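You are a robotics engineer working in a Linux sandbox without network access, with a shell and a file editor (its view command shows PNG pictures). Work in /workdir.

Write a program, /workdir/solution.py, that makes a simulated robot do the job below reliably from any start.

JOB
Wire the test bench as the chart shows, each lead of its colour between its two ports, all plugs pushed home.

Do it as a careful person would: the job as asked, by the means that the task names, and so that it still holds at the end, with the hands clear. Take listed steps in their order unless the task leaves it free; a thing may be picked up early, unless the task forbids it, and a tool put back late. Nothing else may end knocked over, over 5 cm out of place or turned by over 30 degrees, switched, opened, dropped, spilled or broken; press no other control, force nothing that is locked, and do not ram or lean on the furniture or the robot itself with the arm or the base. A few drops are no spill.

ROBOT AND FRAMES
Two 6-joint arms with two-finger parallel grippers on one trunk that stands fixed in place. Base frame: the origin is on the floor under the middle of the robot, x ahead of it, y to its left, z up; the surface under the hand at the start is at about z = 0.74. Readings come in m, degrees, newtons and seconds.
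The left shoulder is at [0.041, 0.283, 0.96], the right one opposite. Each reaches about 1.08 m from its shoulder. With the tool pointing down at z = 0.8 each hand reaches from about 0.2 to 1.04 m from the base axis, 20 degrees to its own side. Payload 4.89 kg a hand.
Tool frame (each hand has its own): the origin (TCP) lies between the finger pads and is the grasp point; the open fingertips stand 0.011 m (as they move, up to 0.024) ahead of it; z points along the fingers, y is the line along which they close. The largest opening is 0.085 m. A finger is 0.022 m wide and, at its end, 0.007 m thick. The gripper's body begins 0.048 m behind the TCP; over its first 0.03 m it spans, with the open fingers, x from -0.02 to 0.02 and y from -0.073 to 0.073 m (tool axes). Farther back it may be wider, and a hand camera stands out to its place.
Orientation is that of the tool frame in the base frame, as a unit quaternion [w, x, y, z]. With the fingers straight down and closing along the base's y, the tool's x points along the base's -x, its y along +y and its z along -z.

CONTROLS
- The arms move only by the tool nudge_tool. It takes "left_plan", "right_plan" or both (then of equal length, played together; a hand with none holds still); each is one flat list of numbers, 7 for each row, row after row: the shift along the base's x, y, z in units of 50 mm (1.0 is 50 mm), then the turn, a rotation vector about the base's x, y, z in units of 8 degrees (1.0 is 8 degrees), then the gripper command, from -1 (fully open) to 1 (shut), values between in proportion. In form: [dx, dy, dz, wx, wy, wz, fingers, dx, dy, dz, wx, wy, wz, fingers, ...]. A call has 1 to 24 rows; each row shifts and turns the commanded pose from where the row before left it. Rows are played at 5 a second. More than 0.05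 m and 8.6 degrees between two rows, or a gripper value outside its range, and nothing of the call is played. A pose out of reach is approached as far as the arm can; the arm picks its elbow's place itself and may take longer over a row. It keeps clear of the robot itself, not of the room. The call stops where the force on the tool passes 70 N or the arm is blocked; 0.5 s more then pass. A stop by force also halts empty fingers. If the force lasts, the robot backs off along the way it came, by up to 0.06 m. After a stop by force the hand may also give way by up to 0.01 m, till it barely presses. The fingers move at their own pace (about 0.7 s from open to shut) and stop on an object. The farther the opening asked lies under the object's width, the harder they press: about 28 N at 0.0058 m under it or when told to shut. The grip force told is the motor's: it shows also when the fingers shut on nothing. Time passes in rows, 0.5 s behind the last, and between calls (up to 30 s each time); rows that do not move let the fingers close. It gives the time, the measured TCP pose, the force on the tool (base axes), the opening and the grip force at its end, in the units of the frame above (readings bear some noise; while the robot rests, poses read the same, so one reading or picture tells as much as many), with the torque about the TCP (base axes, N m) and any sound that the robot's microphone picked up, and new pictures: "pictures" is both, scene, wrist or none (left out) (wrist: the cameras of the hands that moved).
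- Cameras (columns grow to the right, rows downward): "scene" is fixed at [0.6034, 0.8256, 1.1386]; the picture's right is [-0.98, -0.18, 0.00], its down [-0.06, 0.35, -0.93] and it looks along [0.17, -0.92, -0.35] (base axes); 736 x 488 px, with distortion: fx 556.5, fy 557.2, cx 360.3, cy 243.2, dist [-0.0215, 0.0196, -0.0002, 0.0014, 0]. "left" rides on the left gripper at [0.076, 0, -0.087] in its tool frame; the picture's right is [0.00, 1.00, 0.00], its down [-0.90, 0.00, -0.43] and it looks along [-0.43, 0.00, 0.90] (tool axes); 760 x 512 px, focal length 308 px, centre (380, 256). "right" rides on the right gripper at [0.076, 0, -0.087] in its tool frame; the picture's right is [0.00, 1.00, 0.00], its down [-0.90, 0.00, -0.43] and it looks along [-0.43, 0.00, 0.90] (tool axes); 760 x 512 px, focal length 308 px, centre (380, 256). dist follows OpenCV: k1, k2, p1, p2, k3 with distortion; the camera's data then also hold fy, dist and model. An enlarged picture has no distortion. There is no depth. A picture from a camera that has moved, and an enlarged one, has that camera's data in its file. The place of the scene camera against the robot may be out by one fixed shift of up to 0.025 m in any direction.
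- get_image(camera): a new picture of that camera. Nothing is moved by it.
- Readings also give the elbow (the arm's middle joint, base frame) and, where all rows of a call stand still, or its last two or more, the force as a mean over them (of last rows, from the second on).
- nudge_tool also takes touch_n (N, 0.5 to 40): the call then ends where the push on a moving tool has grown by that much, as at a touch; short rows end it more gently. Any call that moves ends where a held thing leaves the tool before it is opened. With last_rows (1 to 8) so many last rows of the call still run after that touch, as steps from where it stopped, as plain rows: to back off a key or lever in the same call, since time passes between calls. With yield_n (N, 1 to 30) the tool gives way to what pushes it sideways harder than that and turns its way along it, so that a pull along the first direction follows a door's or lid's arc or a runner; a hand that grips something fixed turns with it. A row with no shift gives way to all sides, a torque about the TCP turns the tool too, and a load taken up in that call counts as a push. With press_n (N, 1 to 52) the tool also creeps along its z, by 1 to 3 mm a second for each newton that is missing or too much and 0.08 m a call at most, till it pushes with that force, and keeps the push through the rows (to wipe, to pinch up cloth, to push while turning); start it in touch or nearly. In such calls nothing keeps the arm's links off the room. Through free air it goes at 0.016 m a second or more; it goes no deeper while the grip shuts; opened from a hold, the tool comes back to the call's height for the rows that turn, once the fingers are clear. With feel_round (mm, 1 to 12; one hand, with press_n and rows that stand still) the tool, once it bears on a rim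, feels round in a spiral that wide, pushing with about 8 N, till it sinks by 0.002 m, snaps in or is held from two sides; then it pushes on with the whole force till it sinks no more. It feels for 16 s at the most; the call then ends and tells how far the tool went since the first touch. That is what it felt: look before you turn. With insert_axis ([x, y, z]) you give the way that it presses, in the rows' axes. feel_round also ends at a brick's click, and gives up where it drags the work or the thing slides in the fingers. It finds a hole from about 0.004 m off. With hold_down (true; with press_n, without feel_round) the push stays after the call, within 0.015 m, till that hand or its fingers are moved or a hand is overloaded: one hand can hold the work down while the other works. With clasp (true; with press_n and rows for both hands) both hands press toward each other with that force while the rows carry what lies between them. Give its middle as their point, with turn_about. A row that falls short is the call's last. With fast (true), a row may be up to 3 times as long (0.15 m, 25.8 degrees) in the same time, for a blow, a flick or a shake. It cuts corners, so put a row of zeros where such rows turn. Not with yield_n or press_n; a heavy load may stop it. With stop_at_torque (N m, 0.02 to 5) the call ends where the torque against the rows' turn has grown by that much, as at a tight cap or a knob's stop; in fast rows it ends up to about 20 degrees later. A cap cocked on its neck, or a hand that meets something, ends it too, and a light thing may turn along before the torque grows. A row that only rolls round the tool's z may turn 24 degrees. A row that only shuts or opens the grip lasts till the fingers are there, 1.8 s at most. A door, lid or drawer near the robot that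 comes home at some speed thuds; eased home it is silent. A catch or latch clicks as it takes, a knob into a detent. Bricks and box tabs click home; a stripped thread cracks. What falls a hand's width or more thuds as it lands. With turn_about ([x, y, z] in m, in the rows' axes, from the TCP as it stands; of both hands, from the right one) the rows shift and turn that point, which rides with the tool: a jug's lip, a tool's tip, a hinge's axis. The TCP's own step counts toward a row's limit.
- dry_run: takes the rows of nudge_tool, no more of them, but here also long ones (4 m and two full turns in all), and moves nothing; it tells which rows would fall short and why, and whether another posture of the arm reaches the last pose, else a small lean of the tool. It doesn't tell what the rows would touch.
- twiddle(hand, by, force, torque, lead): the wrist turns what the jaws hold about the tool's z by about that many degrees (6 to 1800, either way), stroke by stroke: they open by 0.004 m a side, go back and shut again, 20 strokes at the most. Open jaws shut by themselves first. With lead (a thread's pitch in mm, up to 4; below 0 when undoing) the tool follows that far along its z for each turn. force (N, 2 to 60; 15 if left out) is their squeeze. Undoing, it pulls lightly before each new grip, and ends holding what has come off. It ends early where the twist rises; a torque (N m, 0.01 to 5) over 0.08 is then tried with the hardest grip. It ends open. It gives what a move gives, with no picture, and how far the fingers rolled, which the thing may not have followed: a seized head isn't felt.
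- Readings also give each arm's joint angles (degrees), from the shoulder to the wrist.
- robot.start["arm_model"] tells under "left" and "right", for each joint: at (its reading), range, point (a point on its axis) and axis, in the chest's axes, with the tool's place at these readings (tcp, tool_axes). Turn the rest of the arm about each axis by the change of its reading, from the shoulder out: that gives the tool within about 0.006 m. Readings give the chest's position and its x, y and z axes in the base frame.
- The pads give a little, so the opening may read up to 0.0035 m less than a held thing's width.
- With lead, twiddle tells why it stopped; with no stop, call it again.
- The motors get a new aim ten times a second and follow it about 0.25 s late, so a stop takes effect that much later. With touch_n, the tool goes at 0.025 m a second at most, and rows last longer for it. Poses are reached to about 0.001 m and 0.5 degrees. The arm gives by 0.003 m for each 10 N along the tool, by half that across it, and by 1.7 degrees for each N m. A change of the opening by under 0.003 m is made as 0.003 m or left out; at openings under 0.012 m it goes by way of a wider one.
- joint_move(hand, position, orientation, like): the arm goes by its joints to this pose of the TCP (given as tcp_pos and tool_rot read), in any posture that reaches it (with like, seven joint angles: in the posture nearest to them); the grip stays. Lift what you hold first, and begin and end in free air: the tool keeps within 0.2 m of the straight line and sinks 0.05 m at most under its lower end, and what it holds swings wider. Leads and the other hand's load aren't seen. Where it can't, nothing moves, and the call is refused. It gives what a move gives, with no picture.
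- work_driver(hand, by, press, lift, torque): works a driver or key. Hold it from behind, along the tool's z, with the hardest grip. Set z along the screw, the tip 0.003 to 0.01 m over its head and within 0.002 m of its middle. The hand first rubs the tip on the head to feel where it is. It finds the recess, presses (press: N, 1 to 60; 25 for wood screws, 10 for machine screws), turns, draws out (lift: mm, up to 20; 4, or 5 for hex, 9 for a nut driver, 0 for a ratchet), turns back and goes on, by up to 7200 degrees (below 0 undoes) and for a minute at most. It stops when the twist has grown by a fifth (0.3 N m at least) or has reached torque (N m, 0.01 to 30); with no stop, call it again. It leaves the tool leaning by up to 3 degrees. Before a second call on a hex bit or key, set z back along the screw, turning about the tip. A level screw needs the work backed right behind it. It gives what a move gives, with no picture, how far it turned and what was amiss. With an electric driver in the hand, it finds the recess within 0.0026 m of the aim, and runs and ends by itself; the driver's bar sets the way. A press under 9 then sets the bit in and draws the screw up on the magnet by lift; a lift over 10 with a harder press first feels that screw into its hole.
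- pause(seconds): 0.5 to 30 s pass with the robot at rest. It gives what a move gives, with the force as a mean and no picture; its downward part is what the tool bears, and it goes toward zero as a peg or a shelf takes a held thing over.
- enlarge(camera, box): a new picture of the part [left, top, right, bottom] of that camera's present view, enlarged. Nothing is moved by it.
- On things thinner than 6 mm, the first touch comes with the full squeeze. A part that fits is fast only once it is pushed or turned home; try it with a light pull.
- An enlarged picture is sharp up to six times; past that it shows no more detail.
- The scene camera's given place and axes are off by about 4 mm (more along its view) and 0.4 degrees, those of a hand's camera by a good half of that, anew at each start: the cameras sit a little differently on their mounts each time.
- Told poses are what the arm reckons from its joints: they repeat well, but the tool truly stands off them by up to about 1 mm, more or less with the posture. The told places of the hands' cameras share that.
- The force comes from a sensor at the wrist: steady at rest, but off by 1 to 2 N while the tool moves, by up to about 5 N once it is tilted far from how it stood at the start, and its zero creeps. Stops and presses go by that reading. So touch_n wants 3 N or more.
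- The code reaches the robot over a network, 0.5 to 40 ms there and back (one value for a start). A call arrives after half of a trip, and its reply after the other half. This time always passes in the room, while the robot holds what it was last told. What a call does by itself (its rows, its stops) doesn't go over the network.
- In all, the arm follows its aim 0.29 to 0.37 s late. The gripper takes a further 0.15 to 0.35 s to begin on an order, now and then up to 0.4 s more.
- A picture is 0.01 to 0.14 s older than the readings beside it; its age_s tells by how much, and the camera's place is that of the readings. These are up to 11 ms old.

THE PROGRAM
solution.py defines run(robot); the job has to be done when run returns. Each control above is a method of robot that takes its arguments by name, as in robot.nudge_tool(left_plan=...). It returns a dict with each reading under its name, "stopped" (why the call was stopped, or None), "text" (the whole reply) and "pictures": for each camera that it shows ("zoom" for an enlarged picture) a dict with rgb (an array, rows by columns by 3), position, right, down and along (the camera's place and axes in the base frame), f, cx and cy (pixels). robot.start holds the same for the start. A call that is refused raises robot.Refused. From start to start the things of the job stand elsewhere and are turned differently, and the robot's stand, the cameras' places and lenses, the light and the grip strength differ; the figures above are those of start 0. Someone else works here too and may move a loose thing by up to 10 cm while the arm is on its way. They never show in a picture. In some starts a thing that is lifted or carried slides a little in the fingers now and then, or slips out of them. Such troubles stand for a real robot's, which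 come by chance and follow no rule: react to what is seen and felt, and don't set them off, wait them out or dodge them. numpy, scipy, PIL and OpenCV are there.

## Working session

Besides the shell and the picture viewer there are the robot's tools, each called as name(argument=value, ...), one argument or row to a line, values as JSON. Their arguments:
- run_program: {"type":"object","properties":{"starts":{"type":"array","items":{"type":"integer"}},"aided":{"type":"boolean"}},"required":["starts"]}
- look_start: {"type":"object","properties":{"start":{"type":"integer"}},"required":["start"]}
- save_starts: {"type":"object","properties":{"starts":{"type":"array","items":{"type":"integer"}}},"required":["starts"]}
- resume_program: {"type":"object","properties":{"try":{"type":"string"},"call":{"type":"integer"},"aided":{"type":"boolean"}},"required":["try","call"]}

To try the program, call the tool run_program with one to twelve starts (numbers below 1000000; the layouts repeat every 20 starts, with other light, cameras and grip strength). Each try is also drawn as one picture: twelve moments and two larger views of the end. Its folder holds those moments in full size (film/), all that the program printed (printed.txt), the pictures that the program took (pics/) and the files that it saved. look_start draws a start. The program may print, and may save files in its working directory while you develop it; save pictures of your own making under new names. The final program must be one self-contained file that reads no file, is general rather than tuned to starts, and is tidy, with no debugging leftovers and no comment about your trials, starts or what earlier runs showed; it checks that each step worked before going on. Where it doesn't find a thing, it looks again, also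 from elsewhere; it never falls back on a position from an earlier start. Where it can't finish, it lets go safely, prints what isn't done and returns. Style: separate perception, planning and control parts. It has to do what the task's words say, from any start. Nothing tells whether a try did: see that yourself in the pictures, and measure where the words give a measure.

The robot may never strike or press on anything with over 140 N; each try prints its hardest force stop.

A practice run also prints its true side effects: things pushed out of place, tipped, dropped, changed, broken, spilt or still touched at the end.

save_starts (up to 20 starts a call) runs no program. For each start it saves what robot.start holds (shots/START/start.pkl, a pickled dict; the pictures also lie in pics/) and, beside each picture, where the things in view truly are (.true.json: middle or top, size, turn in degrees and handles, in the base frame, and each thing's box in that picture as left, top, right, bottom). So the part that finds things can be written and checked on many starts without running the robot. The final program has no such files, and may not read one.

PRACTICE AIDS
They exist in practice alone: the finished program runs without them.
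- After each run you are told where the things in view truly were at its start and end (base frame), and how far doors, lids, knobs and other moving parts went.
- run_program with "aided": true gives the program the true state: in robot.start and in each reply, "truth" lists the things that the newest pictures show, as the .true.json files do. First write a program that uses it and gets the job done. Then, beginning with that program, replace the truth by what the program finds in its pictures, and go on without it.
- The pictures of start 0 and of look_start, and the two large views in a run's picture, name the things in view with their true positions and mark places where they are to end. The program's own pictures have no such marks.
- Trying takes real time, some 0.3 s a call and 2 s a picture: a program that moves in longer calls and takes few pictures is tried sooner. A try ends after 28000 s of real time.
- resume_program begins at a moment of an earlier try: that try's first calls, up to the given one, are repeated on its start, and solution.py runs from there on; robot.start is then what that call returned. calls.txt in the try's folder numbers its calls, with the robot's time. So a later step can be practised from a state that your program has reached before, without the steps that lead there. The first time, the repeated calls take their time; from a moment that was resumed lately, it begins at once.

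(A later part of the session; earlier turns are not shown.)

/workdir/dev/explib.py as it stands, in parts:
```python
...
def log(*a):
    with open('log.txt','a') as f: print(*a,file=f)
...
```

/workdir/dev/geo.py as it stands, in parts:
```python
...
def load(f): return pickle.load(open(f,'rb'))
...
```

```bash
cd /workdir; df -h . | tail -1; free -g | head -2; ls runs/006_start0/pics | wc -l; grep -c pic runs/006_start0/log.txt; mkdir -p src
cat > src/00_parts.py <<'E'
"""Wire the test bench: four charging leads and four test leads, sixteen plugs.

The program surveys the bench with the hand cameras, reads from the chart which phone
belongs to which hub port, and then wires one lead after the other.  A lead is lifted
clear of the rest by one plug and laid down again so that its other end lies free; each
plug is measured in the fingers, lined up with its port and pushed until it snaps home.

All places are in the bench frame: x toward the devices, y along them to the left, z up
from the table top.  Lengths are in metres, angles in degrees.
"""
import itertools
from dataclasses import dataclass, field, replace

import cv2
import numpy as np
from scipy import ndimage, optimize
from scipy.spatial.transform import Rotation


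# ======================================================================================
# What is known of the parts and the robot
# ======================================================================================

@dataclass(frozen=True)
class PlugType:
    """A plug's body and metal tip.  Its frame: origin at the body's front, x along the tip."""
    name: str
    length: float
    width: float
    height: float
    tip_length: float
    tip_width: float
    tip_height: float


WIDE = PlugType("wide", 0.024, 0.016, 0.008, 0.009, 0.012, 0.0045)
NARROW = PlugType("narrow", 0.022, 0.012, 0.0065, 0.0065, 0.00825, 0.0025)
TEST = PlugType("test", 0.026, 0.010, 0.009, 0.014, 0.0035, 0.0035)

SLEEVE_LENGTH = 0.009       # the strain relief behind a plug's body
CABLE_LENGTH = 0.295        # from sleeve to sleeve
CABLE_RADIUS = 0.00175
EDGE_RADIUS = 0.0015        # of a plug's body
PORT_PLAY = 0.0006          # between a tip and its hole, and also the width of the hole's rim
SOCKET_RING = 0.0075        # radius of the coloured ring round a test socket
PORT_HEIGHT = 0.040
DEVICE_HEIGHT = 0.061
TABLE_HEIGHT = 0.74

# Colours as they show beside a table top of colour TABLE_RGB.
TABLE_RGB = np.array([125.0, 157.0, 183.0])
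LEAD_RGB = {"white": (235, 232, 232), "red": (200, 55, 52), "black": (42, 40, 43),
            "yellow": (220, 178, 62), "blue": (45, 85, 175)}
PHONE_RGB = {"red": (200, 55, 52), "yellow": (220, 178, 55), "green": (55, 150, 75),
             "pink": (228, 150, 185)}
TEST_COLOURS = ("red", "black", "yellow", "blue")

# The gripper, in the tool frame.
FULL_OPENING = 0.085
PAD_HALF_WIDTH = 0.011
PAD_THICKNESS = 0.0072
TIP_REACH = 0.024           # of nearly shut fingertips, ahead of the TCP
OPEN_TIP_REACH = 0.011
CAMERA_PLACE = np.array([0.076, 0.0, -0.087])
CAMERA_SIZE = (760, 512)
CLEAR_ROWS = 296            # picture rows above the open fingers
ARM_GIVE = 0.0003           # metres for each newton


# ======================================================================================
# Geometry
# ======================================================================================

UP = np.array([0.0, 0.0, 1.0])


def unit(vectors):
    return vectors / np.linalg.norm(vectors, axis=-1, keepdims=True)


def wrap(angle):
    return (angle + 180.0) % 360.0 - 180.0


def heading(yaw):
    """The level unit vector(s) of that yaw."""
    radians = np.radians(yaw)
    return np.stack([np.cos(radians), np.sin(radians), np.zeros_like(radians)], axis=-1)


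def turned(yaw, pitch=0.0, roll=0.0):
    """Axes (columns) turned by yaw, rolled about the new x, then pitched nose down."""
    return Rotation.from_euler("ZXY", [yaw, roll, pitch], degrees=True).as_matrix()


@dataclass(frozen=True)
class Pose:
    """A place of the TCP.  The fingers lean by `tilt` toward `yaw`, with the camera behind."""
    position: np.ndarray
    yaw: float = 0.0
    tilt: float = 0.0
    roll: float = 0.0

    @property
    def axes(self):
        return turned(self.yaw, 180.0 - self.tilt, self.roll)

    def shifted(self, shift):
        return replace(self, position=self.position + shift)

    def at_height(self, z):
        return replace(self, position=np.array([*self.position[:2], z]))

    def toward(self, other, share):
        def mix(a, b):
            return a + (b - a) * share
        return Pose(mix(self.position, other.position), mix(self.yaw, other.yaw),
                    mix(self.tilt, other.tilt), mix(self.roll, other.roll))


def placing(tool_point, place, yaw=0.0, tilt=0.0, roll=0.0):
    """The pose that brings a point of the tool to that place."""
    pose = Pose(np.asarray(place, float), yaw, tilt, roll)
    return pose.shifted(-pose.axes @ tool_point)


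class Frame:
    """The bench frame, as seen from the robot's base frame."""

    def __init__(self, yaw):
        self.yaw = yaw
        self.axes = turned(yaw)

    def vector(self, base_vector):
        return np.asarray(base_vector, float) @ self.axes

    def point(self, base_point):
        return self.vector(base_point) - TABLE_HEIGHT * UP

    def to_base(self, vector):
        return self.axes @ vector


@dataclass(eq=False)
class Port:
    """A socket on a device's face, and whether a plug is home in it."""
    kind: PlugType
    position: np.ndarray
    rgb: np.ndarray
    score: float
    name: str = ""
    filled: bool = False


@dataclass(eq=False)
class Link:
    """One line of the chart."""
    colour: str
    ports: tuple

    @property
    def open_ports(self):
        return [port for port in self.ports if not port.filled]

    def other(self, port):
        return self.ports[port is self.ports[0]]

    def __str__(self):
        return f"{self.colour} lead from {self.ports[0].name} to {self.ports[1].name}"


@dataclass
class Bench:
    """The table's front edge and ends, and the row of devices.  A wall adjoins the right end."""
    front: float
    right: float
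    left: float
    face: float
    row: tuple
    face_yaw: float = 0.0
    ports: list = field(default_factory=list)


@dataclass
class Plug:
    """A plug that lies on the table; `position` is the middle of its body."""
    colour: str
    kind: PlugType
    position: np.ndarray
    yaw: float
    score: float

    def point(self, along):
        """The point of its axis that far ahead of the body's front."""
        return self.position + heading(self.yaw) * (self.kind.length / 2 + along)

    @property
    def cable_end(self):
        return self.point(-self.kind.length - SLEEVE_LENGTH)

E
cat > src/10_views.py <<'E'

# ======================================================================================
# Perception: pictures
# ======================================================================================

def sample(image, pixels, outside=0.0):
    """The image's values at these (column, row) places."""
    pixels = np.asarray(pixels, np.float32)
    count = pixels.size // 2
    sheet = np.zeros((-(-count // 1024) * 1024, 2), np.float32)
    sheet[:count] = pixels.reshape(-1, 2)
    values = cv2.remap(image, sheet.reshape(-1, 1024, 2), None, cv2.INTER_LINEAR,
                       borderValue=(outside,) * 4)
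    return values.reshape(len(sheet), -1)[:count].reshape(pixels.shape[:-1] + image.shape[2:])


def smooth(image, sigma):
    return cv2.GaussianBlur(np.asarray(image, np.float32), (0, 0), sigma)


def chroma(rgb):
    """Colour without brightness: the logarithms of green and blue over red."""
    logs = np.log(np.asarray(rgb, np.float32) + 4.0)
    return logs[..., 1:] - logs[..., :1]


class View:
    """A hand camera's picture with its place in the bench frame."""

    def __init__(self, picture, frame, mount_error=np.zeros(3), clear_rows=None):
        self.rgb = np.asarray(picture["rgb"], np.float32)
        self.eye = frame.point(picture["position"]) + mount_error
        self.axes = frame.vector([picture["right"], picture["down"], picture["along"]])
        self.focal = picture["f"]
        self.centre = np.array([picture["cx"], picture["cy"]]) - 0.5
        self.clear_rows = clear_rows or len(self.rgb)

    def project(self, points):
        local = (points - self.eye) @ self.axes.T
        return self.centre + self.focal * local[..., :2] / np.maximum(local[..., 2:], 1e-3)

    def shows(self, points):
        pixels = self.project(points)
        return ((pixels >= 1) & (pixels <= (self.rgb.shape[1] - 2, self.clear_rows - 2))).all(-1)

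    def colours(self, points):
        return sample(self.rgb, self.project(points))

    def on_table(self, pixels):
        """Where the rays of these pixels meet the table top's plane."""
        rays = (pixels - self.centre) / self.focal @ self.axes[:2] + self.axes[2]
        return self.eye - rays * self.eye[2] / np.minimum(rays[..., 2:], -1e-3)


class Grid:
    """A level raster: rows run along x, columns along y."""

    def __init__(self, low, high, step, z=0.0):
        self.low, self.step, self.z = np.asarray(low[:2], float), step, z
        self.x, self.y = (np.arange(a, b, step) for a, b in zip(low[:2], high[:2]))
        self.points = np.stack(np.broadcast_arrays(self.x[:, None], self.y, z), axis=-1)

    def read(self, layer, points, outside=0.0):
        return sample(layer, (points[..., 1::-1] - self.low[::-1]) / self.step, outside)

    def picture(self, views):
        """The views laid on the raster, and where they cover it."""
        rgb = np.zeros(self.points.shape, np.float32)
        seen = np.zeros(rgb.shape[:2], bool)
        for view in views:
            fresh = view.shows(self.points) & ~seen
            if fresh.any():
                rgb[fresh] = view.colours(self.points[fresh])
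                seen |= fresh
        return rgb, seen


def table_colour(rgb):
    """The colour of the light blue table top among these pixels, or None if it is not there."""
    pixels = rgb.reshape(-1, 3)[::5]
    tint = chroma(pixels)
    bluish = (tint[:, 0] > 0.06) & (tint[:, 1] > 0.1) & (pixels.sum(1) > 150)
    if bluish.sum() < 200:
        return None
    pixels, blueness = pixels[bluish], tint[bluish].sum(1)
    return np.median(pixels[blueness > np.percentile(blueness, 75) - 0.15], axis=0)


def is_table(rgb, table):
    """Which pixels show bare table, lit or shaded (shade is a little bluer)."""
    tint = chroma(rgb) - chroma(table)
    return ((np.abs(tint[..., 0] - 0.01) < 0.09) & (np.abs(tint[..., 1] - 0.05) < 0.17)
            & (rgb.sum(-1) > 0.3 * table.sum()))


def table_mask(view):
    """The table top in the clear part of a view, with the leads on it closed over."""
    rgb = smooth(view.rgb, 1.5)[:view.clear_rows]
    table = table_colour(rgb)
    if table is None:
        return np.zeros(rgb.shape[:2], bool)
    mask = ndimage.binary_opening(is_table(rgb, table), iterations=2)
    mask = cv2.morphologyEx(mask.astype(np.uint8), cv2.MORPH_CLOSE, np.ones((21, 21), np.uint8))
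    labels, count = ndimage.label(mask)
    sizes = np.bincount(labels.ravel(), minlength=2)[1:]
    return labels == 1 + sizes.argmax()


def fit_outline(view, image, outline, start, spread, reaches):
    """Move a model's outline onto the edges at which `image` falls off outward.

    `outline(values)` gives the outline's points and outward normals, and a function that
    tells where other values would put these points.  `spread` is how well `start` is
    known.  Returns the values and the share of the outline that lies on an edge.
    """
    image, start, spread = smooth(image, 1.0), np.array(start, float), np.array(spread, float)
    values = start.copy()
    for reach in reaches:
        points, normals, moved = outline(values)
        pixels = view.project(points)
        across = unit(view.project(points + 1e-4 * normals) - pixels)
        steps = np.arange(-reach - 1, reach + 1.25, 0.5)
        profiles = sample(image, pixels[:, None] + steps[:, None] * across[:, None], np.nan)
        fall = np.nan_to_num(profiles[:, :-4] - profiles[:, 4:]).clip(0)
        steps = steps[2:-2]
        peak = steps[(fall * np.exp(-(steps / reach) ** 2)).argmax(1)]
        near = fall ** 3 * (np.abs(steps - peak[:, None]) <= 1.5)
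        offsets = (near * steps).sum(1) / (near.sum(1) + 1e-9)
        strength = np.minimum(fall.max(1) / (np.percentile(fall.max(1), 60) + 1e-9), 1.0)
        slopes = np.stack([((view.project(moved(values + 0.01 * change)) - pixels) * across).sum(1)
                           for change in np.diag(spread)], axis=1) / 0.01
        step = np.zeros(len(values))
        for _ in range(8):
            misses = offsets - slopes @ step
            weights = 0.1 * strength / (1 + (misses / (0.3 * reach)) ** 2) ** 2
            step = np.linalg.solve((slopes.T * weights) @ slopes + np.eye(len(values)),
                                   slopes.T @ (weights * offsets) + (start - values) / spread)
        values = values + step * spread
    return values, float(np.mean((np.abs(misses) < 1.5) & (strength > 0.3)))


def line_points(first, last, count):
    return np.linspace(np.array(first, float), np.array(last, float), count)


def measure_mount_error(view, tcp, tool_axes, gap):
    """How far the camera sits off its told place, in tool axes, from the open fingers' outline."""
    points, normals = [], []
    for side in (-1, 1):
        inner, outer = side * gap / 2, side * (gap / 2 + PAD_THICKNESS)
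        tip, half = OPEN_TIP_REACH, PAD_HALF_WIDTH
        for first, last, normal in (
                ((half - 0.001, inner + side * 0.0015, tip - 0.001),
                 (half - 0.001, outer - side * 0.0015, tip - 0.001), (0, 0, 1)),
                ((half, outer, tip - 0.006), (half, outer, tip - 0.016), (0, side, 0)),
                ((-half, inner, tip - 0.008), (-half, inner, tip - 0.030), (0, -side, 0))):
            points.append(line_points(first, last, 14))
            normals.append(np.tile(normal, (14, 1)))
    points, normals = np.concatenate(points), np.concatenate(normals) @ tool_axes.T

    def placed(error):
        return tcp + (points - error) @ tool_axes.T

    darkness = -np.sqrt(view.rgb.max(-1))
    blurred = smooth(darkness, 2.5)
    span = np.arange(-0.008, 0.0081, 0.001)
    trials = np.array(list(itertools.product(span, span, span)))
    places = placed(trials[:, None])[:, ::3]
    contrast = (sample(blurred, view.project(places - 0.0012 * normals[::3]), np.nan)
                - sample(blurred, view.project(places + 0.0012 * normals[::3]), np.nan))
    start = trials[np.nan_to_num(contrast).clip(-3, 3).mean(1).argmax()]
    return fit_outline(view, darkness, lambda error: (placed(error), normals, placed),
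                       start, [0.003] * 3, (10, 6, 4, 3))

E
cat > src/20_survey.py <<'E'

# ======================================================================================
# Perception: the bench, its ports and the chart
# ======================================================================================

def find_front_edge(views):
    """The yaw in which the table lies beyond its front edge, or None."""
    points, inward = [], []
    for view in views:
        mask = smooth(table_mask(view), 3.0)
        rows, columns = np.nonzero(np.abs(mask - 0.5) < 0.07)
        pixels = np.stack([columns, rows], axis=1).astype(float)
        slope = np.stack([np.gradient(mask, axis=k)[rows, columns] for k in (1, 0)], axis=1)
        points.append(view.on_table(pixels))
        inward.append(unit(view.on_table(pixels + unit(slope + 1e-9)) - points[-1]))
    points, inward = np.concatenate(points), np.concatenate(inward)
    best = np.zeros(len(points), bool)
    for yaw in np.arange(-75.0, 75.0, 1.0):
        facing = inward @ heading(yaw) > 0.95
        if facing.sum() > best.sum():
            depth = points @ heading(yaw)
            counts, edges = np.histogram(depth[facing], np.arange(0.0, 1.5, 0.005))
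            middle = edges[np.convolve(counts, np.ones(3), "same").argmax()] + 0.0025
            on_line = facing & (np.abs(depth - middle) < 0.008)
            best = on_line if on_line.sum() > best.sum() else best
    if best.sum() < 150:
        return None
    along = cv2.fitLine(points[best, :2].astype(np.float32), cv2.DIST_HUBER, 0.001, 1e-4, 1e-4)
    return float(np.degrees(np.arctan(-along[0, 0] / along[1, 0])))


def measure_bench(views):
    """The bench's outline as far as the views show it, and which of its ends they miss."""
    grid = Grid((0.1, -1.3), (1.5, 1.3), 0.002)
    seen, table = np.zeros((2,) + grid.points.shape[:2])
    for view in views:
        shown = view.shows(grid.points)
        seen += shown
        table[shown] += sample(table_mask(view).astype(np.float32), view.project(grid.points[shown]))
    table, seen = table > 0.5 * seen, seen > 0
    widths = table.sum(1)
    front = np.argmax(widths > 0.5 * widths.max())
    strip = slice(front + 5, front + 100)
    columns = np.nonzero(table[strip].sum(0) > 20)[0]
    right, left = columns[0], columns[-1]
    missed = [end for end, beyond in (("right", right - 15), ("left", left + 15))
              if seen[strip, np.clip(beyond, 0, len(grid.y) - 1)].sum() < 30]
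    ahead = 8
    ending = table[:-ahead] & seen[ahead:] & ~table[ahead:]
    face = front + 50 + np.argmax(ending[front + 50:].sum(1))
    ends = face + table[face:face + ahead + 1, ending[face]].sum(0)
    face = int(np.median(ends))
    row = np.nonzero(ndimage.binary_opening(ending[face - ahead // 2], iterations=8))[0]
    row = (row[0], row[-1]) if len(row) else (right, left)
    return Bench(grid.x[front], grid.y[right], grid.y[left], grid.x[face] - grid.step / 2,
                 (grid.y[row[0]], grid.y[row[1]])), missed


def port_zones(kind, across, up, blur):
    """Soft masks of a port's hole, rim, (coloured ring) and surround, on its face."""
    if kind is TEST:
        distance = np.hypot(across, up) - kind.tip_width / 2
        limits = [PORT_PLAY, 2 * PORT_PLAY, SOCKET_RING - kind.tip_width / 2]
    else:
        distance = np.maximum(np.abs(across) - kind.tip_width / 2, np.abs(up) - kind.tip_height / 2)
        limits = [PORT_PLAY, 2 * PORT_PLAY]
    within = [0.5 - 0.5 * np.tanh((distance - limit) / blur) for limit in limits]
    zones = np.diff([np.zeros_like(distance), *within, np.ones_like(distance)], axis=0)
    return zones, distance < limits[-1] + 0.0012


def find_ports(views, bench, low, high):
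    """Port-like spots on the devices' faces between these two y."""
    step = 0.00025
    y, z = np.arange(low, high, step), np.arange(-0.016, 0.016, step) + PORT_HEIGHT
    points = np.stack(np.broadcast_arrays(bench.face + 0.001, y, z[:, None]), axis=-1)
    offsets = np.arange(-36, 37) * step
    ports = []
    for view in views:
        rgb, shown = smooth(view.colours(points), 0.8), view.shows(points)
        usable = ndimage.binary_erosion(shown, np.ones((41, 73)), border_value=0)
        usable &= np.abs(z - PORT_HEIGHT)[:, None] < 0.006
        for kind in (WIDE, NARROW, TEST):
            zones, window = port_zones(kind, offsets, offsets[:, None], 0.0003)
            basis = np.linalg.qr(np.column_stack([np.ones(window.sum()), zones[:-1, window].T]))[0]
            kernels = np.zeros((basis.shape[1],) + window.shape, np.float32)
            kernels[:, window] = basis.T
            parts = [(cv2.filter2D(rgb, -1, kernel) ** 2).sum(-1) for kernel in kernels]
            total = cv2.filter2D((rgb ** 2).sum(-1), -1, window.astype(np.float32)) - parts[0]
            score = usable * sum(parts[1:]) / (total + 40.0 * window.sum())
            peaks = (score == ndimage.maximum_filter(score, 41)) & (score > 0.45)
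            for row, column in zip(*np.nonzero(peaks)):
                zone = window & (zones[2] > 0.9)
                around = points[row, column] + np.stack(
                    np.broadcast_arrays(0.0, offsets, offsets[:, None]), axis=-1)[zone]
                ports.append(Port(kind, points[row, column], np.median(view.colours(around), axis=0),
                                  float(score[row, column])))
    return ports

E
cat > dev/t1.py <<'E'
import pickle,sys,time
exec(''.join(open(f'/workdir/src/{n}.py').read() for n in ['00_parts','10_views','20_survey']))
np.set_printoptions(precision=2,suppress=True,linewidth=200)
E=[]
for s in range(20):
    d=pickle.load(open(f'/workdir/shots/{s}/start.pkl','rb'))
    t=time.time()
    V=lambda F:[View(d['pictures'][c],F,clear_rows=CLEAR_ROWS) for c in ('left','right')]
    yaw=find_front_edge(V(Frame(0))); F=Frame(yaw)
    b,m=measure_bench(V(F))
    o=[]
    for c in ('left','right'):
        q=d[c+'_tool_rot']; R=F.axes.T@Rotation.from_quat([*q[1:],q[0]]).as_matrix()
        e,ql=measure_mount_error(View(d['pictures'][c],F),F.point(d[c+'_tcp_pos']),R,d[c+'_finger_gap'])
        o+=[e*1e3,round(ql,2)]; E.append([*e*1e3,ql])
    print(s,'%.2f front %.3f r %.3f l %.3f face %.3f row %.2f %.2f'%(yaw,b.front,b.right,b.left,b.face,*b.row),m,*o,'%.1f'%(time.time()-t))
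E=np.array(E); print(E.mean(0),np.median(E,0),E.std(0))
E
python3 dev/t1.py
```

```text
/dev/vda        252G  1.8G   80G   3% /
               total        used        free      shared  buff/cache   available
Mem:               3           0           3           0           0           3
96
45
0 -0.21 front 0.622 r -0.638 l 0.408 face 0.737 row -0.64 0.41 [] [2.08 1.53 1.58] 0.54 [-1.92  1.44  3.8 ] 0.6 0.6
numpy/_core/fromnumeric.py:3860: RuntimeWarning: Mean of empty slice.
  return _methods._mean(a, axis=axis, dtype=dtype,
numpy/_core/_methods.py:144: RuntimeWarning: invalid value encountered in scalar divide
  ret = ret.dtype.type(ret / rcount)
Traceback (most recent call last):
  File "/workdir/dev/t1.py", line 10, in <module>
    b,m=measure_bench(V(F))
        ~~~~~~~~~~~~~^^^^^^
  File "<string>", line 426, in measure_bench
ValueError: cannot convert float NaN to integer
```

```bash
cd /workdir && ls -la && ls src dev runs | head -80
```

```text
total 44
drwxr-xr-x  8 agent agent 4096 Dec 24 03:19 .
drwxr-xr-x 22 root  root  4096 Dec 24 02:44 ..
drwxr-xr-x  2 agent agent 4096 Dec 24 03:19 dev
drwxr-xr-x  2 agent agent 4096 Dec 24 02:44 pics
drwxr-xr-x 10 agent agent 4096 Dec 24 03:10 runs
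drwxr-xr-x 22 agent agent 4096 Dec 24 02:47 shots
-rw-r--r--  1 agent agent 5002 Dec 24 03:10 solution.py
drwxr-xr-x  2 agent agent 4096 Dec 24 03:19 src
drwxr-xr-x  3 agent agent 4096 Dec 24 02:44 start0
dev:
explib.py
geo.py
mont.py
t1.py

runs:
002_start0
003_start0
004_start0
005_start0
006_start0
007_start0
007_start20
007_start40

src:
00_parts.py
10_views.py
20_survey.py
```

```bash
cd /workdir && cat src/00_parts.py src/10_views.py src/20_survey.py
```

```text
"""Wire the test bench: four charging leads and four test leads, sixteen plugs.

The program surveys the bench with the hand cameras, reads from the chart which phone
belongs to which hub port, and then wires one lead after the other.  A lead is lifted
clear of the rest by one plug and laid down again so that its other end lies free; each
plug is measured in the fingers, lined up with its port and pushed until it snaps home.

All places are in the bench frame: x toward the devices, y along them to the left, z up
from the table top.  Lengths are in metres, angles in degrees.
"""
import itertools
from dataclasses import dataclass, field, replace

import cv2
import numpy as np
from scipy import ndimage, optimize
from scipy.spatial.transform import Rotation


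# ======================================================================================
# What is known of the parts and the robot
# ======================================================================================

@dataclass(frozen=True)
class PlugType:
    """A plug's body and metal tip.  Its frame: origin at the body's front, x along the tip."""
    name: str
    length: float
    width: float
    height: float
    tip_length: float
    tip_width: float
    tip_height: float


WIDE = PlugType("wide", 0.024, 0.016, 0.008, 0.009, 0.012, 0.0045)
NARROW = PlugType("narrow", 0.022, 0.012, 0.0065, 0.0065, 0.00825, 0.0025)
TEST = PlugType("test", 0.026, 0.010, 0.009, 0.014, 0.0035, 0.0035)

SLEEVE_LENGTH = 0.009       # the strain relief behind a plug's body
CABLE_LENGTH = 0.295        # from sleeve to sleeve
CABLE_RADIUS = 0.00175
EDGE_RADIUS = 0.0015        # of a plug's body
PORT_PLAY = 0.0006          # between a tip and its hole, and also the width of the hole's rim
SOCKET_RING = 0.0075        # radius of the coloured ring round a test socket
PORT_HEIGHT = 0.040
DEVICE_HEIGHT = 0.061
TABLE_HEIGHT = 0.74

# Colours as they show beside a table top of colour TABLE_RGB.
TABLE_RGB = np.array([125.0, 157.0, 183.0])
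LEAD_RGB = {"white": (235, 232, 232), "red": (200, 55, 52), "black": (42, 40, 43),
            "yellow": (220, 178, 62), "blue": (45, 85, 175)}
PHONE_RGB = {"red": (200, 55, 52), "yellow": (220, 178, 55), "green": (55, 150, 75),
             "pink": (228, 150, 185)}
TEST_COLOURS = ("red", "black", "yellow", "blue")

# The gripper, in the tool frame.
FULL_OPENING = 0.085
PAD_HALF_WIDTH = 0.011
PAD_THICKNESS = 0.0072
TIP_REACH = 0.024           # of nearly shut fingertips, ahead of the TCP
OPEN_TIP_REACH = 0.011
CAMERA_PLACE = np.array([0.076, 0.0, -0.087])
CAMERA_SIZE = (760, 512)
CLEAR_ROWS = 296            # picture rows above the open fingers
ARM_GIVE = 0.0003           # metres for each newton


# ======================================================================================
# Geometry
# ======================================================================================

UP = np.array([0.0, 0.0, 1.0])


def unit(vectors):
    return vectors / np.linalg.norm(vectors, axis=-1, keepdims=True)


def wrap(angle):
    return (angle + 180.0) % 360.0 - 180.0


def heading(yaw):
    """The level unit vector(s) of that yaw."""
    radians = np.radians(yaw)
    return np.stack([np.cos(radians), np.sin(radians), np.zeros_like(radians)], axis=-1)


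def turned(yaw, pitch=0.0, roll=0.0):
    """Axes (columns) turned by yaw, rolled about the new x, then pitched nose down."""
    return Rotation.from_euler("ZXY", [yaw, roll, pitch], degrees=True).as_matrix()


@dataclass(frozen=True)
class Pose:
    """A place of the TCP.  The fingers lean by `tilt` toward `yaw`, with the camera behind."""
    position: np.ndarray
    yaw: float = 0.0
    tilt: float = 0.0
    roll: float = 0.0

    @property
    def axes(self):
        return turned(self.yaw, 180.0 - self.tilt, self.roll)

    def shifted(self, shift):
        return replace(self, position=self.position + shift)

    def at_height(self, z):
        return replace(self, position=np.array([*self.position[:2], z]))

    def toward(self, other, share):
        def mix(a, b):
            return a + (b - a) * share
        return Pose(mix(self.position, other.position), mix(self.yaw, other.yaw),
                    mix(self.tilt, other.tilt), mix(self.roll, other.roll))


def placing(tool_point, place, yaw=0.0, tilt=0.0, roll=0.0):
    """The pose that brings a point of the tool to that place."""
    pose = Pose(np.asarray(place, float), yaw, tilt, roll)
    return pose.shifted(-pose.axes @ tool_point)


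class Frame:
    """The bench frame, as seen from the robot's base frame."""

    def __init__(self, yaw):
        self.yaw = yaw
        self.axes = turned(yaw)

    def vector(self, base_vector):
        return np.asarray(base_vector, float) @ self.axes

    def point(self, base_point):
        return self.vector(base_point) - TABLE_HEIGHT * UP

    def to_base(self, vector):
        return self.axes @ vector


@dataclass(eq=False)
class Port:
    """A socket on a device's face, and whether a plug is home in it."""
    kind: PlugType
    position: np.ndarray
    rgb: np.ndarray
    score: float
    name: str = ""
    filled: bool = False


@dataclass(eq=False)
class Link:
    """One line of the chart."""
    colour: str
    ports: tuple

    @property
    def open_ports(self):
        return [port for port in self.ports if not port.filled]

    def other(self, port):
        return self.ports[port is self.ports[0]]

    def __str__(self):
        return f"{self.colour} lead from {self.ports[0].name} to {self.ports[1].name}"


@dataclass
class Bench:
    """The table's front edge and ends, and the row of devices.  A wall adjoins the right end."""
    front: float
    right: float
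    left: float
    face: float
    row: tuple
    face_yaw: float = 0.0
    ports: list = field(default_factory=list)


@dataclass
class Plug:
    """A plug that lies on the table; `position` is the middle of its body."""
    colour: str
    kind: PlugType
    position: np.ndarray
    yaw: float
    score: float

    def point(self, along):
        """The point of its axis that far ahead of the body's front."""
        return self.position + heading(self.yaw) * (self.kind.length / 2 + along)

    @property
    def cable_end(self):
        return self.point(-self.kind.length - SLEEVE_LENGTH)


# ======================================================================================
# Perception: pictures
# ======================================================================================

def sample(image, pixels, outside=0.0):
    """The image's values at these (column, row) places."""
    pixels = np.asarray(pixels, np.float32)
    count = pixels.size // 2
    sheet = np.zeros((-(-count // 1024) * 1024, 2), np.float32)
    sheet[:count] = pixels.reshape(-1, 2)
    values = cv2.remap(image, sheet.reshape(-1, 1024, 2), None, cv2.INTER_LINEAR,
                       borderValue=(outside,) * 4)
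    return values.reshape(len(sheet), -1)[:count].reshape(pixels.shape[:-1] + image.shape[2:])


def smooth(image, sigma):
    return cv2.GaussianBlur(np.asarray(image, np.float32), (0, 0), sigma)


def chroma(rgb):
    """Colour without brightness: the logarithms of green and blue over red."""
    logs = np.log(np.asarray(rgb, np.float32) + 4.0)
    return logs[..., 1:] - logs[..., :1]


class View:
    """A hand camera's picture with its place in the bench frame."""

    def __init__(self, picture, frame, mount_error=np.zeros(3), clear_rows=None):
        self.rgb = np.asarray(picture["rgb"], np.float32)
        self.eye = frame.point(picture["position"]) + mount_error
        self.axes = frame.vector([picture["right"], picture["down"], picture["along"]])
        self.focal = picture["f"]
        self.centre = np.array([picture["cx"], picture["cy"]]) - 0.5
        self.clear_rows = clear_rows or len(self.rgb)

    def project(self, points):
        local = (points - self.eye) @ self.axes.T
        return self.centre + self.focal * local[..., :2] / np.maximum(local[..., 2:], 1e-3)

    def shows(self, points):
        pixels = self.project(points)
        return ((pixels >= 1) & (pixels <= (self.rgb.shape[1] - 2, self.clear_rows - 2))).all(-1)

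    def colours(self, points):
        return sample(self.rgb, self.project(points))

    def on_table(self, pixels):
        """Where the rays of these pixels meet the table top's plane."""
        rays = (pixels - self.centre) / self.focal @ self.axes[:2] + self.axes[2]
        return self.eye - rays * self.eye[2] / np.minimum(rays[..., 2:], -1e-3)


class Grid:
    """A level raster: rows run along x, columns along y."""

    def __init__(self, low, high, step, z=0.0):
        self.low, self.step, self.z = np.asarray(low[:2], float), step, z
        self.x, self.y = (np.arange(a, b, step) for a, b in zip(low[:2], high[:2]))
        self.points = np.stack(np.broadcast_arrays(self.x[:, None], self.y, z), axis=-1)

    def read(self, layer, points, outside=0.0):
        return sample(layer, (points[..., 1::-1] - self.low[::-1]) / self.step, outside)

    def picture(self, views):
        """The views laid on the raster, and where they cover it."""
        rgb = np.zeros(self.points.shape, np.float32)
        seen = np.zeros(rgb.shape[:2], bool)
        for view in views:
            fresh = view.shows(self.points) & ~seen
            if fresh.any():
                rgb[fresh] = view.colours(self.points[fresh])
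                seen |= fresh
        return rgb, seen


def table_colour(rgb):
    """The colour of the light blue table top among these pixels, or None if it is not there."""
    pixels = rgb.reshape(-1, 3)[::5]
    tint = chroma(pixels)
    bluish = (tint[:, 0] > 0.06) & (tint[:, 1] > 0.1) & (pixels.sum(1) > 150)
    if bluish.sum() < 200:
        return None
    pixels, blueness = pixels[bluish], tint[bluish].sum(1)
    return np.median(pixels[blueness > np.percentile(blueness, 75) - 0.15], axis=0)


def is_table(rgb, table):
    """Which pixels show bare table, lit or shaded (shade is a little bluer)."""
    tint = chroma(rgb) - chroma(table)
    return ((np.abs(tint[..., 0] - 0.01) < 0.09) & (np.abs(tint[..., 1] - 0.05) < 0.17)
            & (rgb.sum(-1) > 0.3 * table.sum()))


def table_mask(view):
    """The table top in the clear part of a view, with the leads on it closed over."""
    rgb = smooth(view.rgb, 1.5)[:view.clear_rows]
    table = table_colour(rgb)
    if table is None:
        return np.zeros(rgb.shape[:2], bool)
    mask = ndimage.binary_opening(is_table(rgb, table), iterations=2)
    mask = cv2.morphologyEx(mask.astype(np.uint8), cv2.MORPH_CLOSE, np.ones((21, 21), np.uint8))
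    labels, count = ndimage.label(mask)
    sizes = np.bincount(labels.ravel(), minlength=2)[1:]
    return labels == 1 + sizes.argmax()


def fit_outline(view, image, outline, start, spread, reaches):
    """Move a model's outline onto the edges at which `image` falls off outward.

    `outline(values)` gives the outline's points and outward normals, and a function that
    tells where other values would put these points.  `spread` is how well `start` is
    known.  Returns the values and the share of the outline that lies on an edge.
    """
    image, start, spread = smooth(image, 1.0), np.array(start, float), np.array(spread, float)
    values = start.copy()
    for reach in reaches:
        points, normals, moved = outline(values)
        pixels = view.project(points)
        across = unit(view.project(points + 1e-4 * normals) - pixels)
        steps = np.arange(-reach - 1, reach + 1.25, 0.5)
        profiles = sample(image, pixels[:, None] + steps[:, None] * across[:, None], np.nan)
        fall = np.nan_to_num(profiles[:, :-4] - profiles[:, 4:]).clip(0)
        steps = steps[2:-2]
        peak = steps[(fall * np.exp(-(steps / reach) ** 2)).argmax(1)]
        near = fall ** 3 * (np.abs(steps - peak[:, None]) <= 1.5)
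        offsets = (near * steps).sum(1) / (near.sum(1) + 1e-9)
        strength = np.minimum(fall.max(1) / (np.percentile(fall.max(1), 60) + 1e-9), 1.0)
        slopes = np.stack([((view.project(moved(values + 0.01 * change)) - pixels) * across).sum(1)
                           for change in np.diag(spread)], axis=1) / 0.01
        step = np.zeros(len(values))
        for _ in range(8):
            misses = offsets - slopes @ step
            weights = 0.1 * strength / (1 + (misses / (0.3 * reach)) ** 2) ** 2
            step = np.linalg.solve((slopes.T * weights) @ slopes + np.eye(len(values)),
                                   slopes.T @ (weights * offsets) + (start - values) / spread)
        values = values + step * spread
    return values, float(np.mean((np.abs(misses) < 1.5) & (strength > 0.3)))


def line_points(first, last, count):
    return np.linspace(np.array(first, float), np.array(last, float), count)


def measure_mount_error(view, tcp, tool_axes, gap):
    """How far the camera sits off its told place, in tool axes, from the open fingers' outline."""
    points, normals = [], []
    for side in (-1, 1):
        inner, outer = side * gap / 2, side * (gap / 2 + PAD_THICKNESS)
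        tip, half = OPEN_TIP_REACH, PAD_HALF_WIDTH
        for first, last, normal in (
                ((half - 0.001, inner + side * 0.0015, tip - 0.001),
                 (half - 0.001, outer - side * 0.0015, tip - 0.001), (0, 0, 1)),
                ((half, outer, tip - 0.006), (half, outer, tip - 0.016), (0, side, 0)),
                ((-half, inner, tip - 0.008), (-half, inner, tip - 0.030), (0, -side, 0))):
            points.append(line_points(first, last, 14))
            normals.append(np.tile(normal, (14, 1)))
    points, normals = np.concatenate(points), np.concatenate(normals) @ tool_axes.T

    def placed(error):
        return tcp + (points - error) @ tool_axes.T

    darkness = -np.sqrt(view.rgb.max(-1))
    blurred = smooth(darkness, 2.5)
    span = np.arange(-0.008, 0.0081, 0.001)
    trials = np.array(list(itertools.product(span, span, span)))
    places = placed(trials[:, None])[:, ::3]
    contrast = (sample(blurred, view.project(places - 0.0012 * normals[::3]), np.nan)
                - sample(blurred, view.project(places + 0.0012 * normals[::3]), np.nan))
    start = trials[np.nan_to_num(contrast).clip(-3, 3).mean(1).argmax()]
    return fit_outline(view, darkness, lambda error: (placed(error), normals, placed),
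                       start, [0.003] * 3, (10, 6, 4, 3))


# ======================================================================================
# Perception: the bench, its ports and the chart
# ======================================================================================

def find_front_edge(views):
    """The yaw in which the table lies beyond its front edge, or None."""
    points, inward = [], []
    for view in views:
        mask = smooth(table_mask(view), 3.0)
        rows, columns = np.nonzero(np.abs(mask - 0.5) < 0.07)
        pixels = np.stack([columns, rows], axis=1).astype(float)
        slope = np.stack([np.gradient(mask, axis=k)[rows, columns] for k in (1, 0)], axis=1)
        points.append(view.on_table(pixels))
        inward.append(unit(view.on_table(pixels + unit(slope + 1e-9)) - points[-1]))
    points, inward = np.concatenate(points), np.concatenate(inward)
    best = np.zeros(len(points), bool)
    for yaw in np.arange(-75.0, 75.0, 1.0):
        facing = inward @ heading(yaw) > 0.95
        if facing.sum() > best.sum():
            depth = points @ heading(yaw)
            counts, edges = np.histogram(depth[facing], np.arange(0.0, 1.5, 0.005))
            middle = edges[np.convolve(counts, np.ones(3), "same").argmax()] + 0.0025
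            on_line = facing & (np.abs(depth - middle) < 0.008)
            best = on_line if on_line.sum() > best.sum() else best
    if best.sum() < 150:
        return None
    along = cv2.fitLine(points[best, :2].astype(np.float32), cv2.DIST_HUBER, 0.001, 1e-4, 1e-4)
    return float(np.degrees(np.arctan(-along[0, 0] / along[1, 0])))


def measure_bench(views):
    """The bench's outline as far as the views show it, and which of its ends they miss."""
    grid = Grid((0.1, -1.3), (1.5, 1.3), 0.002)
    seen, table = np.zeros((2,) + grid.points.shape[:2])
    for view in views:
        shown = view.shows(grid.points)
        seen += shown
        table[shown] += sample(table_mask(view).astype(np.float32), view.project(grid.points[shown]))
    table, seen = table > 0.5 * seen, seen > 0
    widths = table.sum(1)
    front = np.argmax(widths > 0.5 * widths.max())
    strip = slice(front + 5, front + 100)
    columns = np.nonzero(table[strip].sum(0) > 20)[0]
    right, left = columns[0], columns[-1]
    missed = [end for end, beyond in (("right", right - 15), ("left", left + 15))
              if seen[strip, np.clip(beyond, 0, len(grid.y) - 1)].sum() < 30]
    ahead = 8
    ending = table[:-ahead] & seen[ahead:] & ~table[ahead:]
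    face = front + 50 + np.argmax(ending[front + 50:].sum(1))
    ends = face + table[face:face + ahead + 1, ending[face]].sum(0)
    face = int(np.median(ends))
    row = np.nonzero(ndimage.binary_opening(ending[face - ahead // 2], iterations=8))[0]
    row = (row[0], row[-1]) if len(row) else (right, left)
    return Bench(grid.x[front], grid.y[right], grid.y[left], grid.x[face] - grid.step / 2,
                 (grid.y[row[0]], grid.y[row[1]])), missed


def port_zones(kind, across, up, blur):
    """Soft masks of a port's hole, rim, (coloured ring) and surround, on its face."""
    if kind is TEST:
        distance = np.hypot(across, up) - kind.tip_width / 2
        limits = [PORT_PLAY, 2 * PORT_PLAY, SOCKET_RING - kind.tip_width / 2]
    else:
        distance = np.maximum(np.abs(across) - kind.tip_width / 2, np.abs(up) - kind.tip_height / 2)
        limits = [PORT_PLAY, 2 * PORT_PLAY]
    within = [0.5 - 0.5 * np.tanh((distance - limit) / blur) for limit in limits]
    zones = np.diff([np.zeros_like(distance), *within, np.ones_like(distance)], axis=0)
    return zones, distance < limits[-1] + 0.0012


def find_ports(views, bench, low, high):
    """Port-like spots on the devices' faces between these two y."""
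    step = 0.00025
    y, z = np.arange(low, high, step), np.arange(-0.016, 0.016, step) + PORT_HEIGHT
    points = np.stack(np.broadcast_arrays(bench.face + 0.001, y, z[:, None]), axis=-1)
    offsets = np.arange(-36, 37) * step
    ports = []
    for view in views:
        rgb, shown = smooth(view.colours(points), 0.8), view.shows(points)
        usable = ndimage.binary_erosion(shown, np.ones((41, 73)), border_value=0)
        usable &= np.abs(z - PORT_HEIGHT)[:, None] < 0.006
        for kind in (WIDE, NARROW, TEST):
            zones, window = port_zones(kind, offsets, offsets[:, None], 0.0003)
            basis = np.linalg.qr(np.column_stack([np.ones(window.sum()), zones[:-1, window].T]))[0]
            kernels = np.zeros((basis.shape[1],) + window.shape, np.float32)
            kernels[:, window] = basis.T
            parts = [(cv2.filter2D(rgb, -1, kernel) ** 2).sum(-1) for kernel in kernels]
            total = cv2.filter2D((rgb ** 2).sum(-1), -1, window.astype(np.float32)) - parts[0]
            score = usable * sum(parts[1:]) / (total + 40.0 * window.sum())
            peaks = (score == ndimage.maximum_filter(score, 41)) & (score > 0.45)
            for row, column in zip(*np.nonzero(peaks)):
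                zone = window & (zones[2] > 0.9)
                around = points[row, column] + np.stack(
                    np.broadcast_arrays(0.0, offsets, offsets[:, None]), axis=-1)[zone]
                ports.append(Port(kind, points[row, column], np.median(view.colours(around), axis=0),
                                  float(score[row, column])))
    return ports
```

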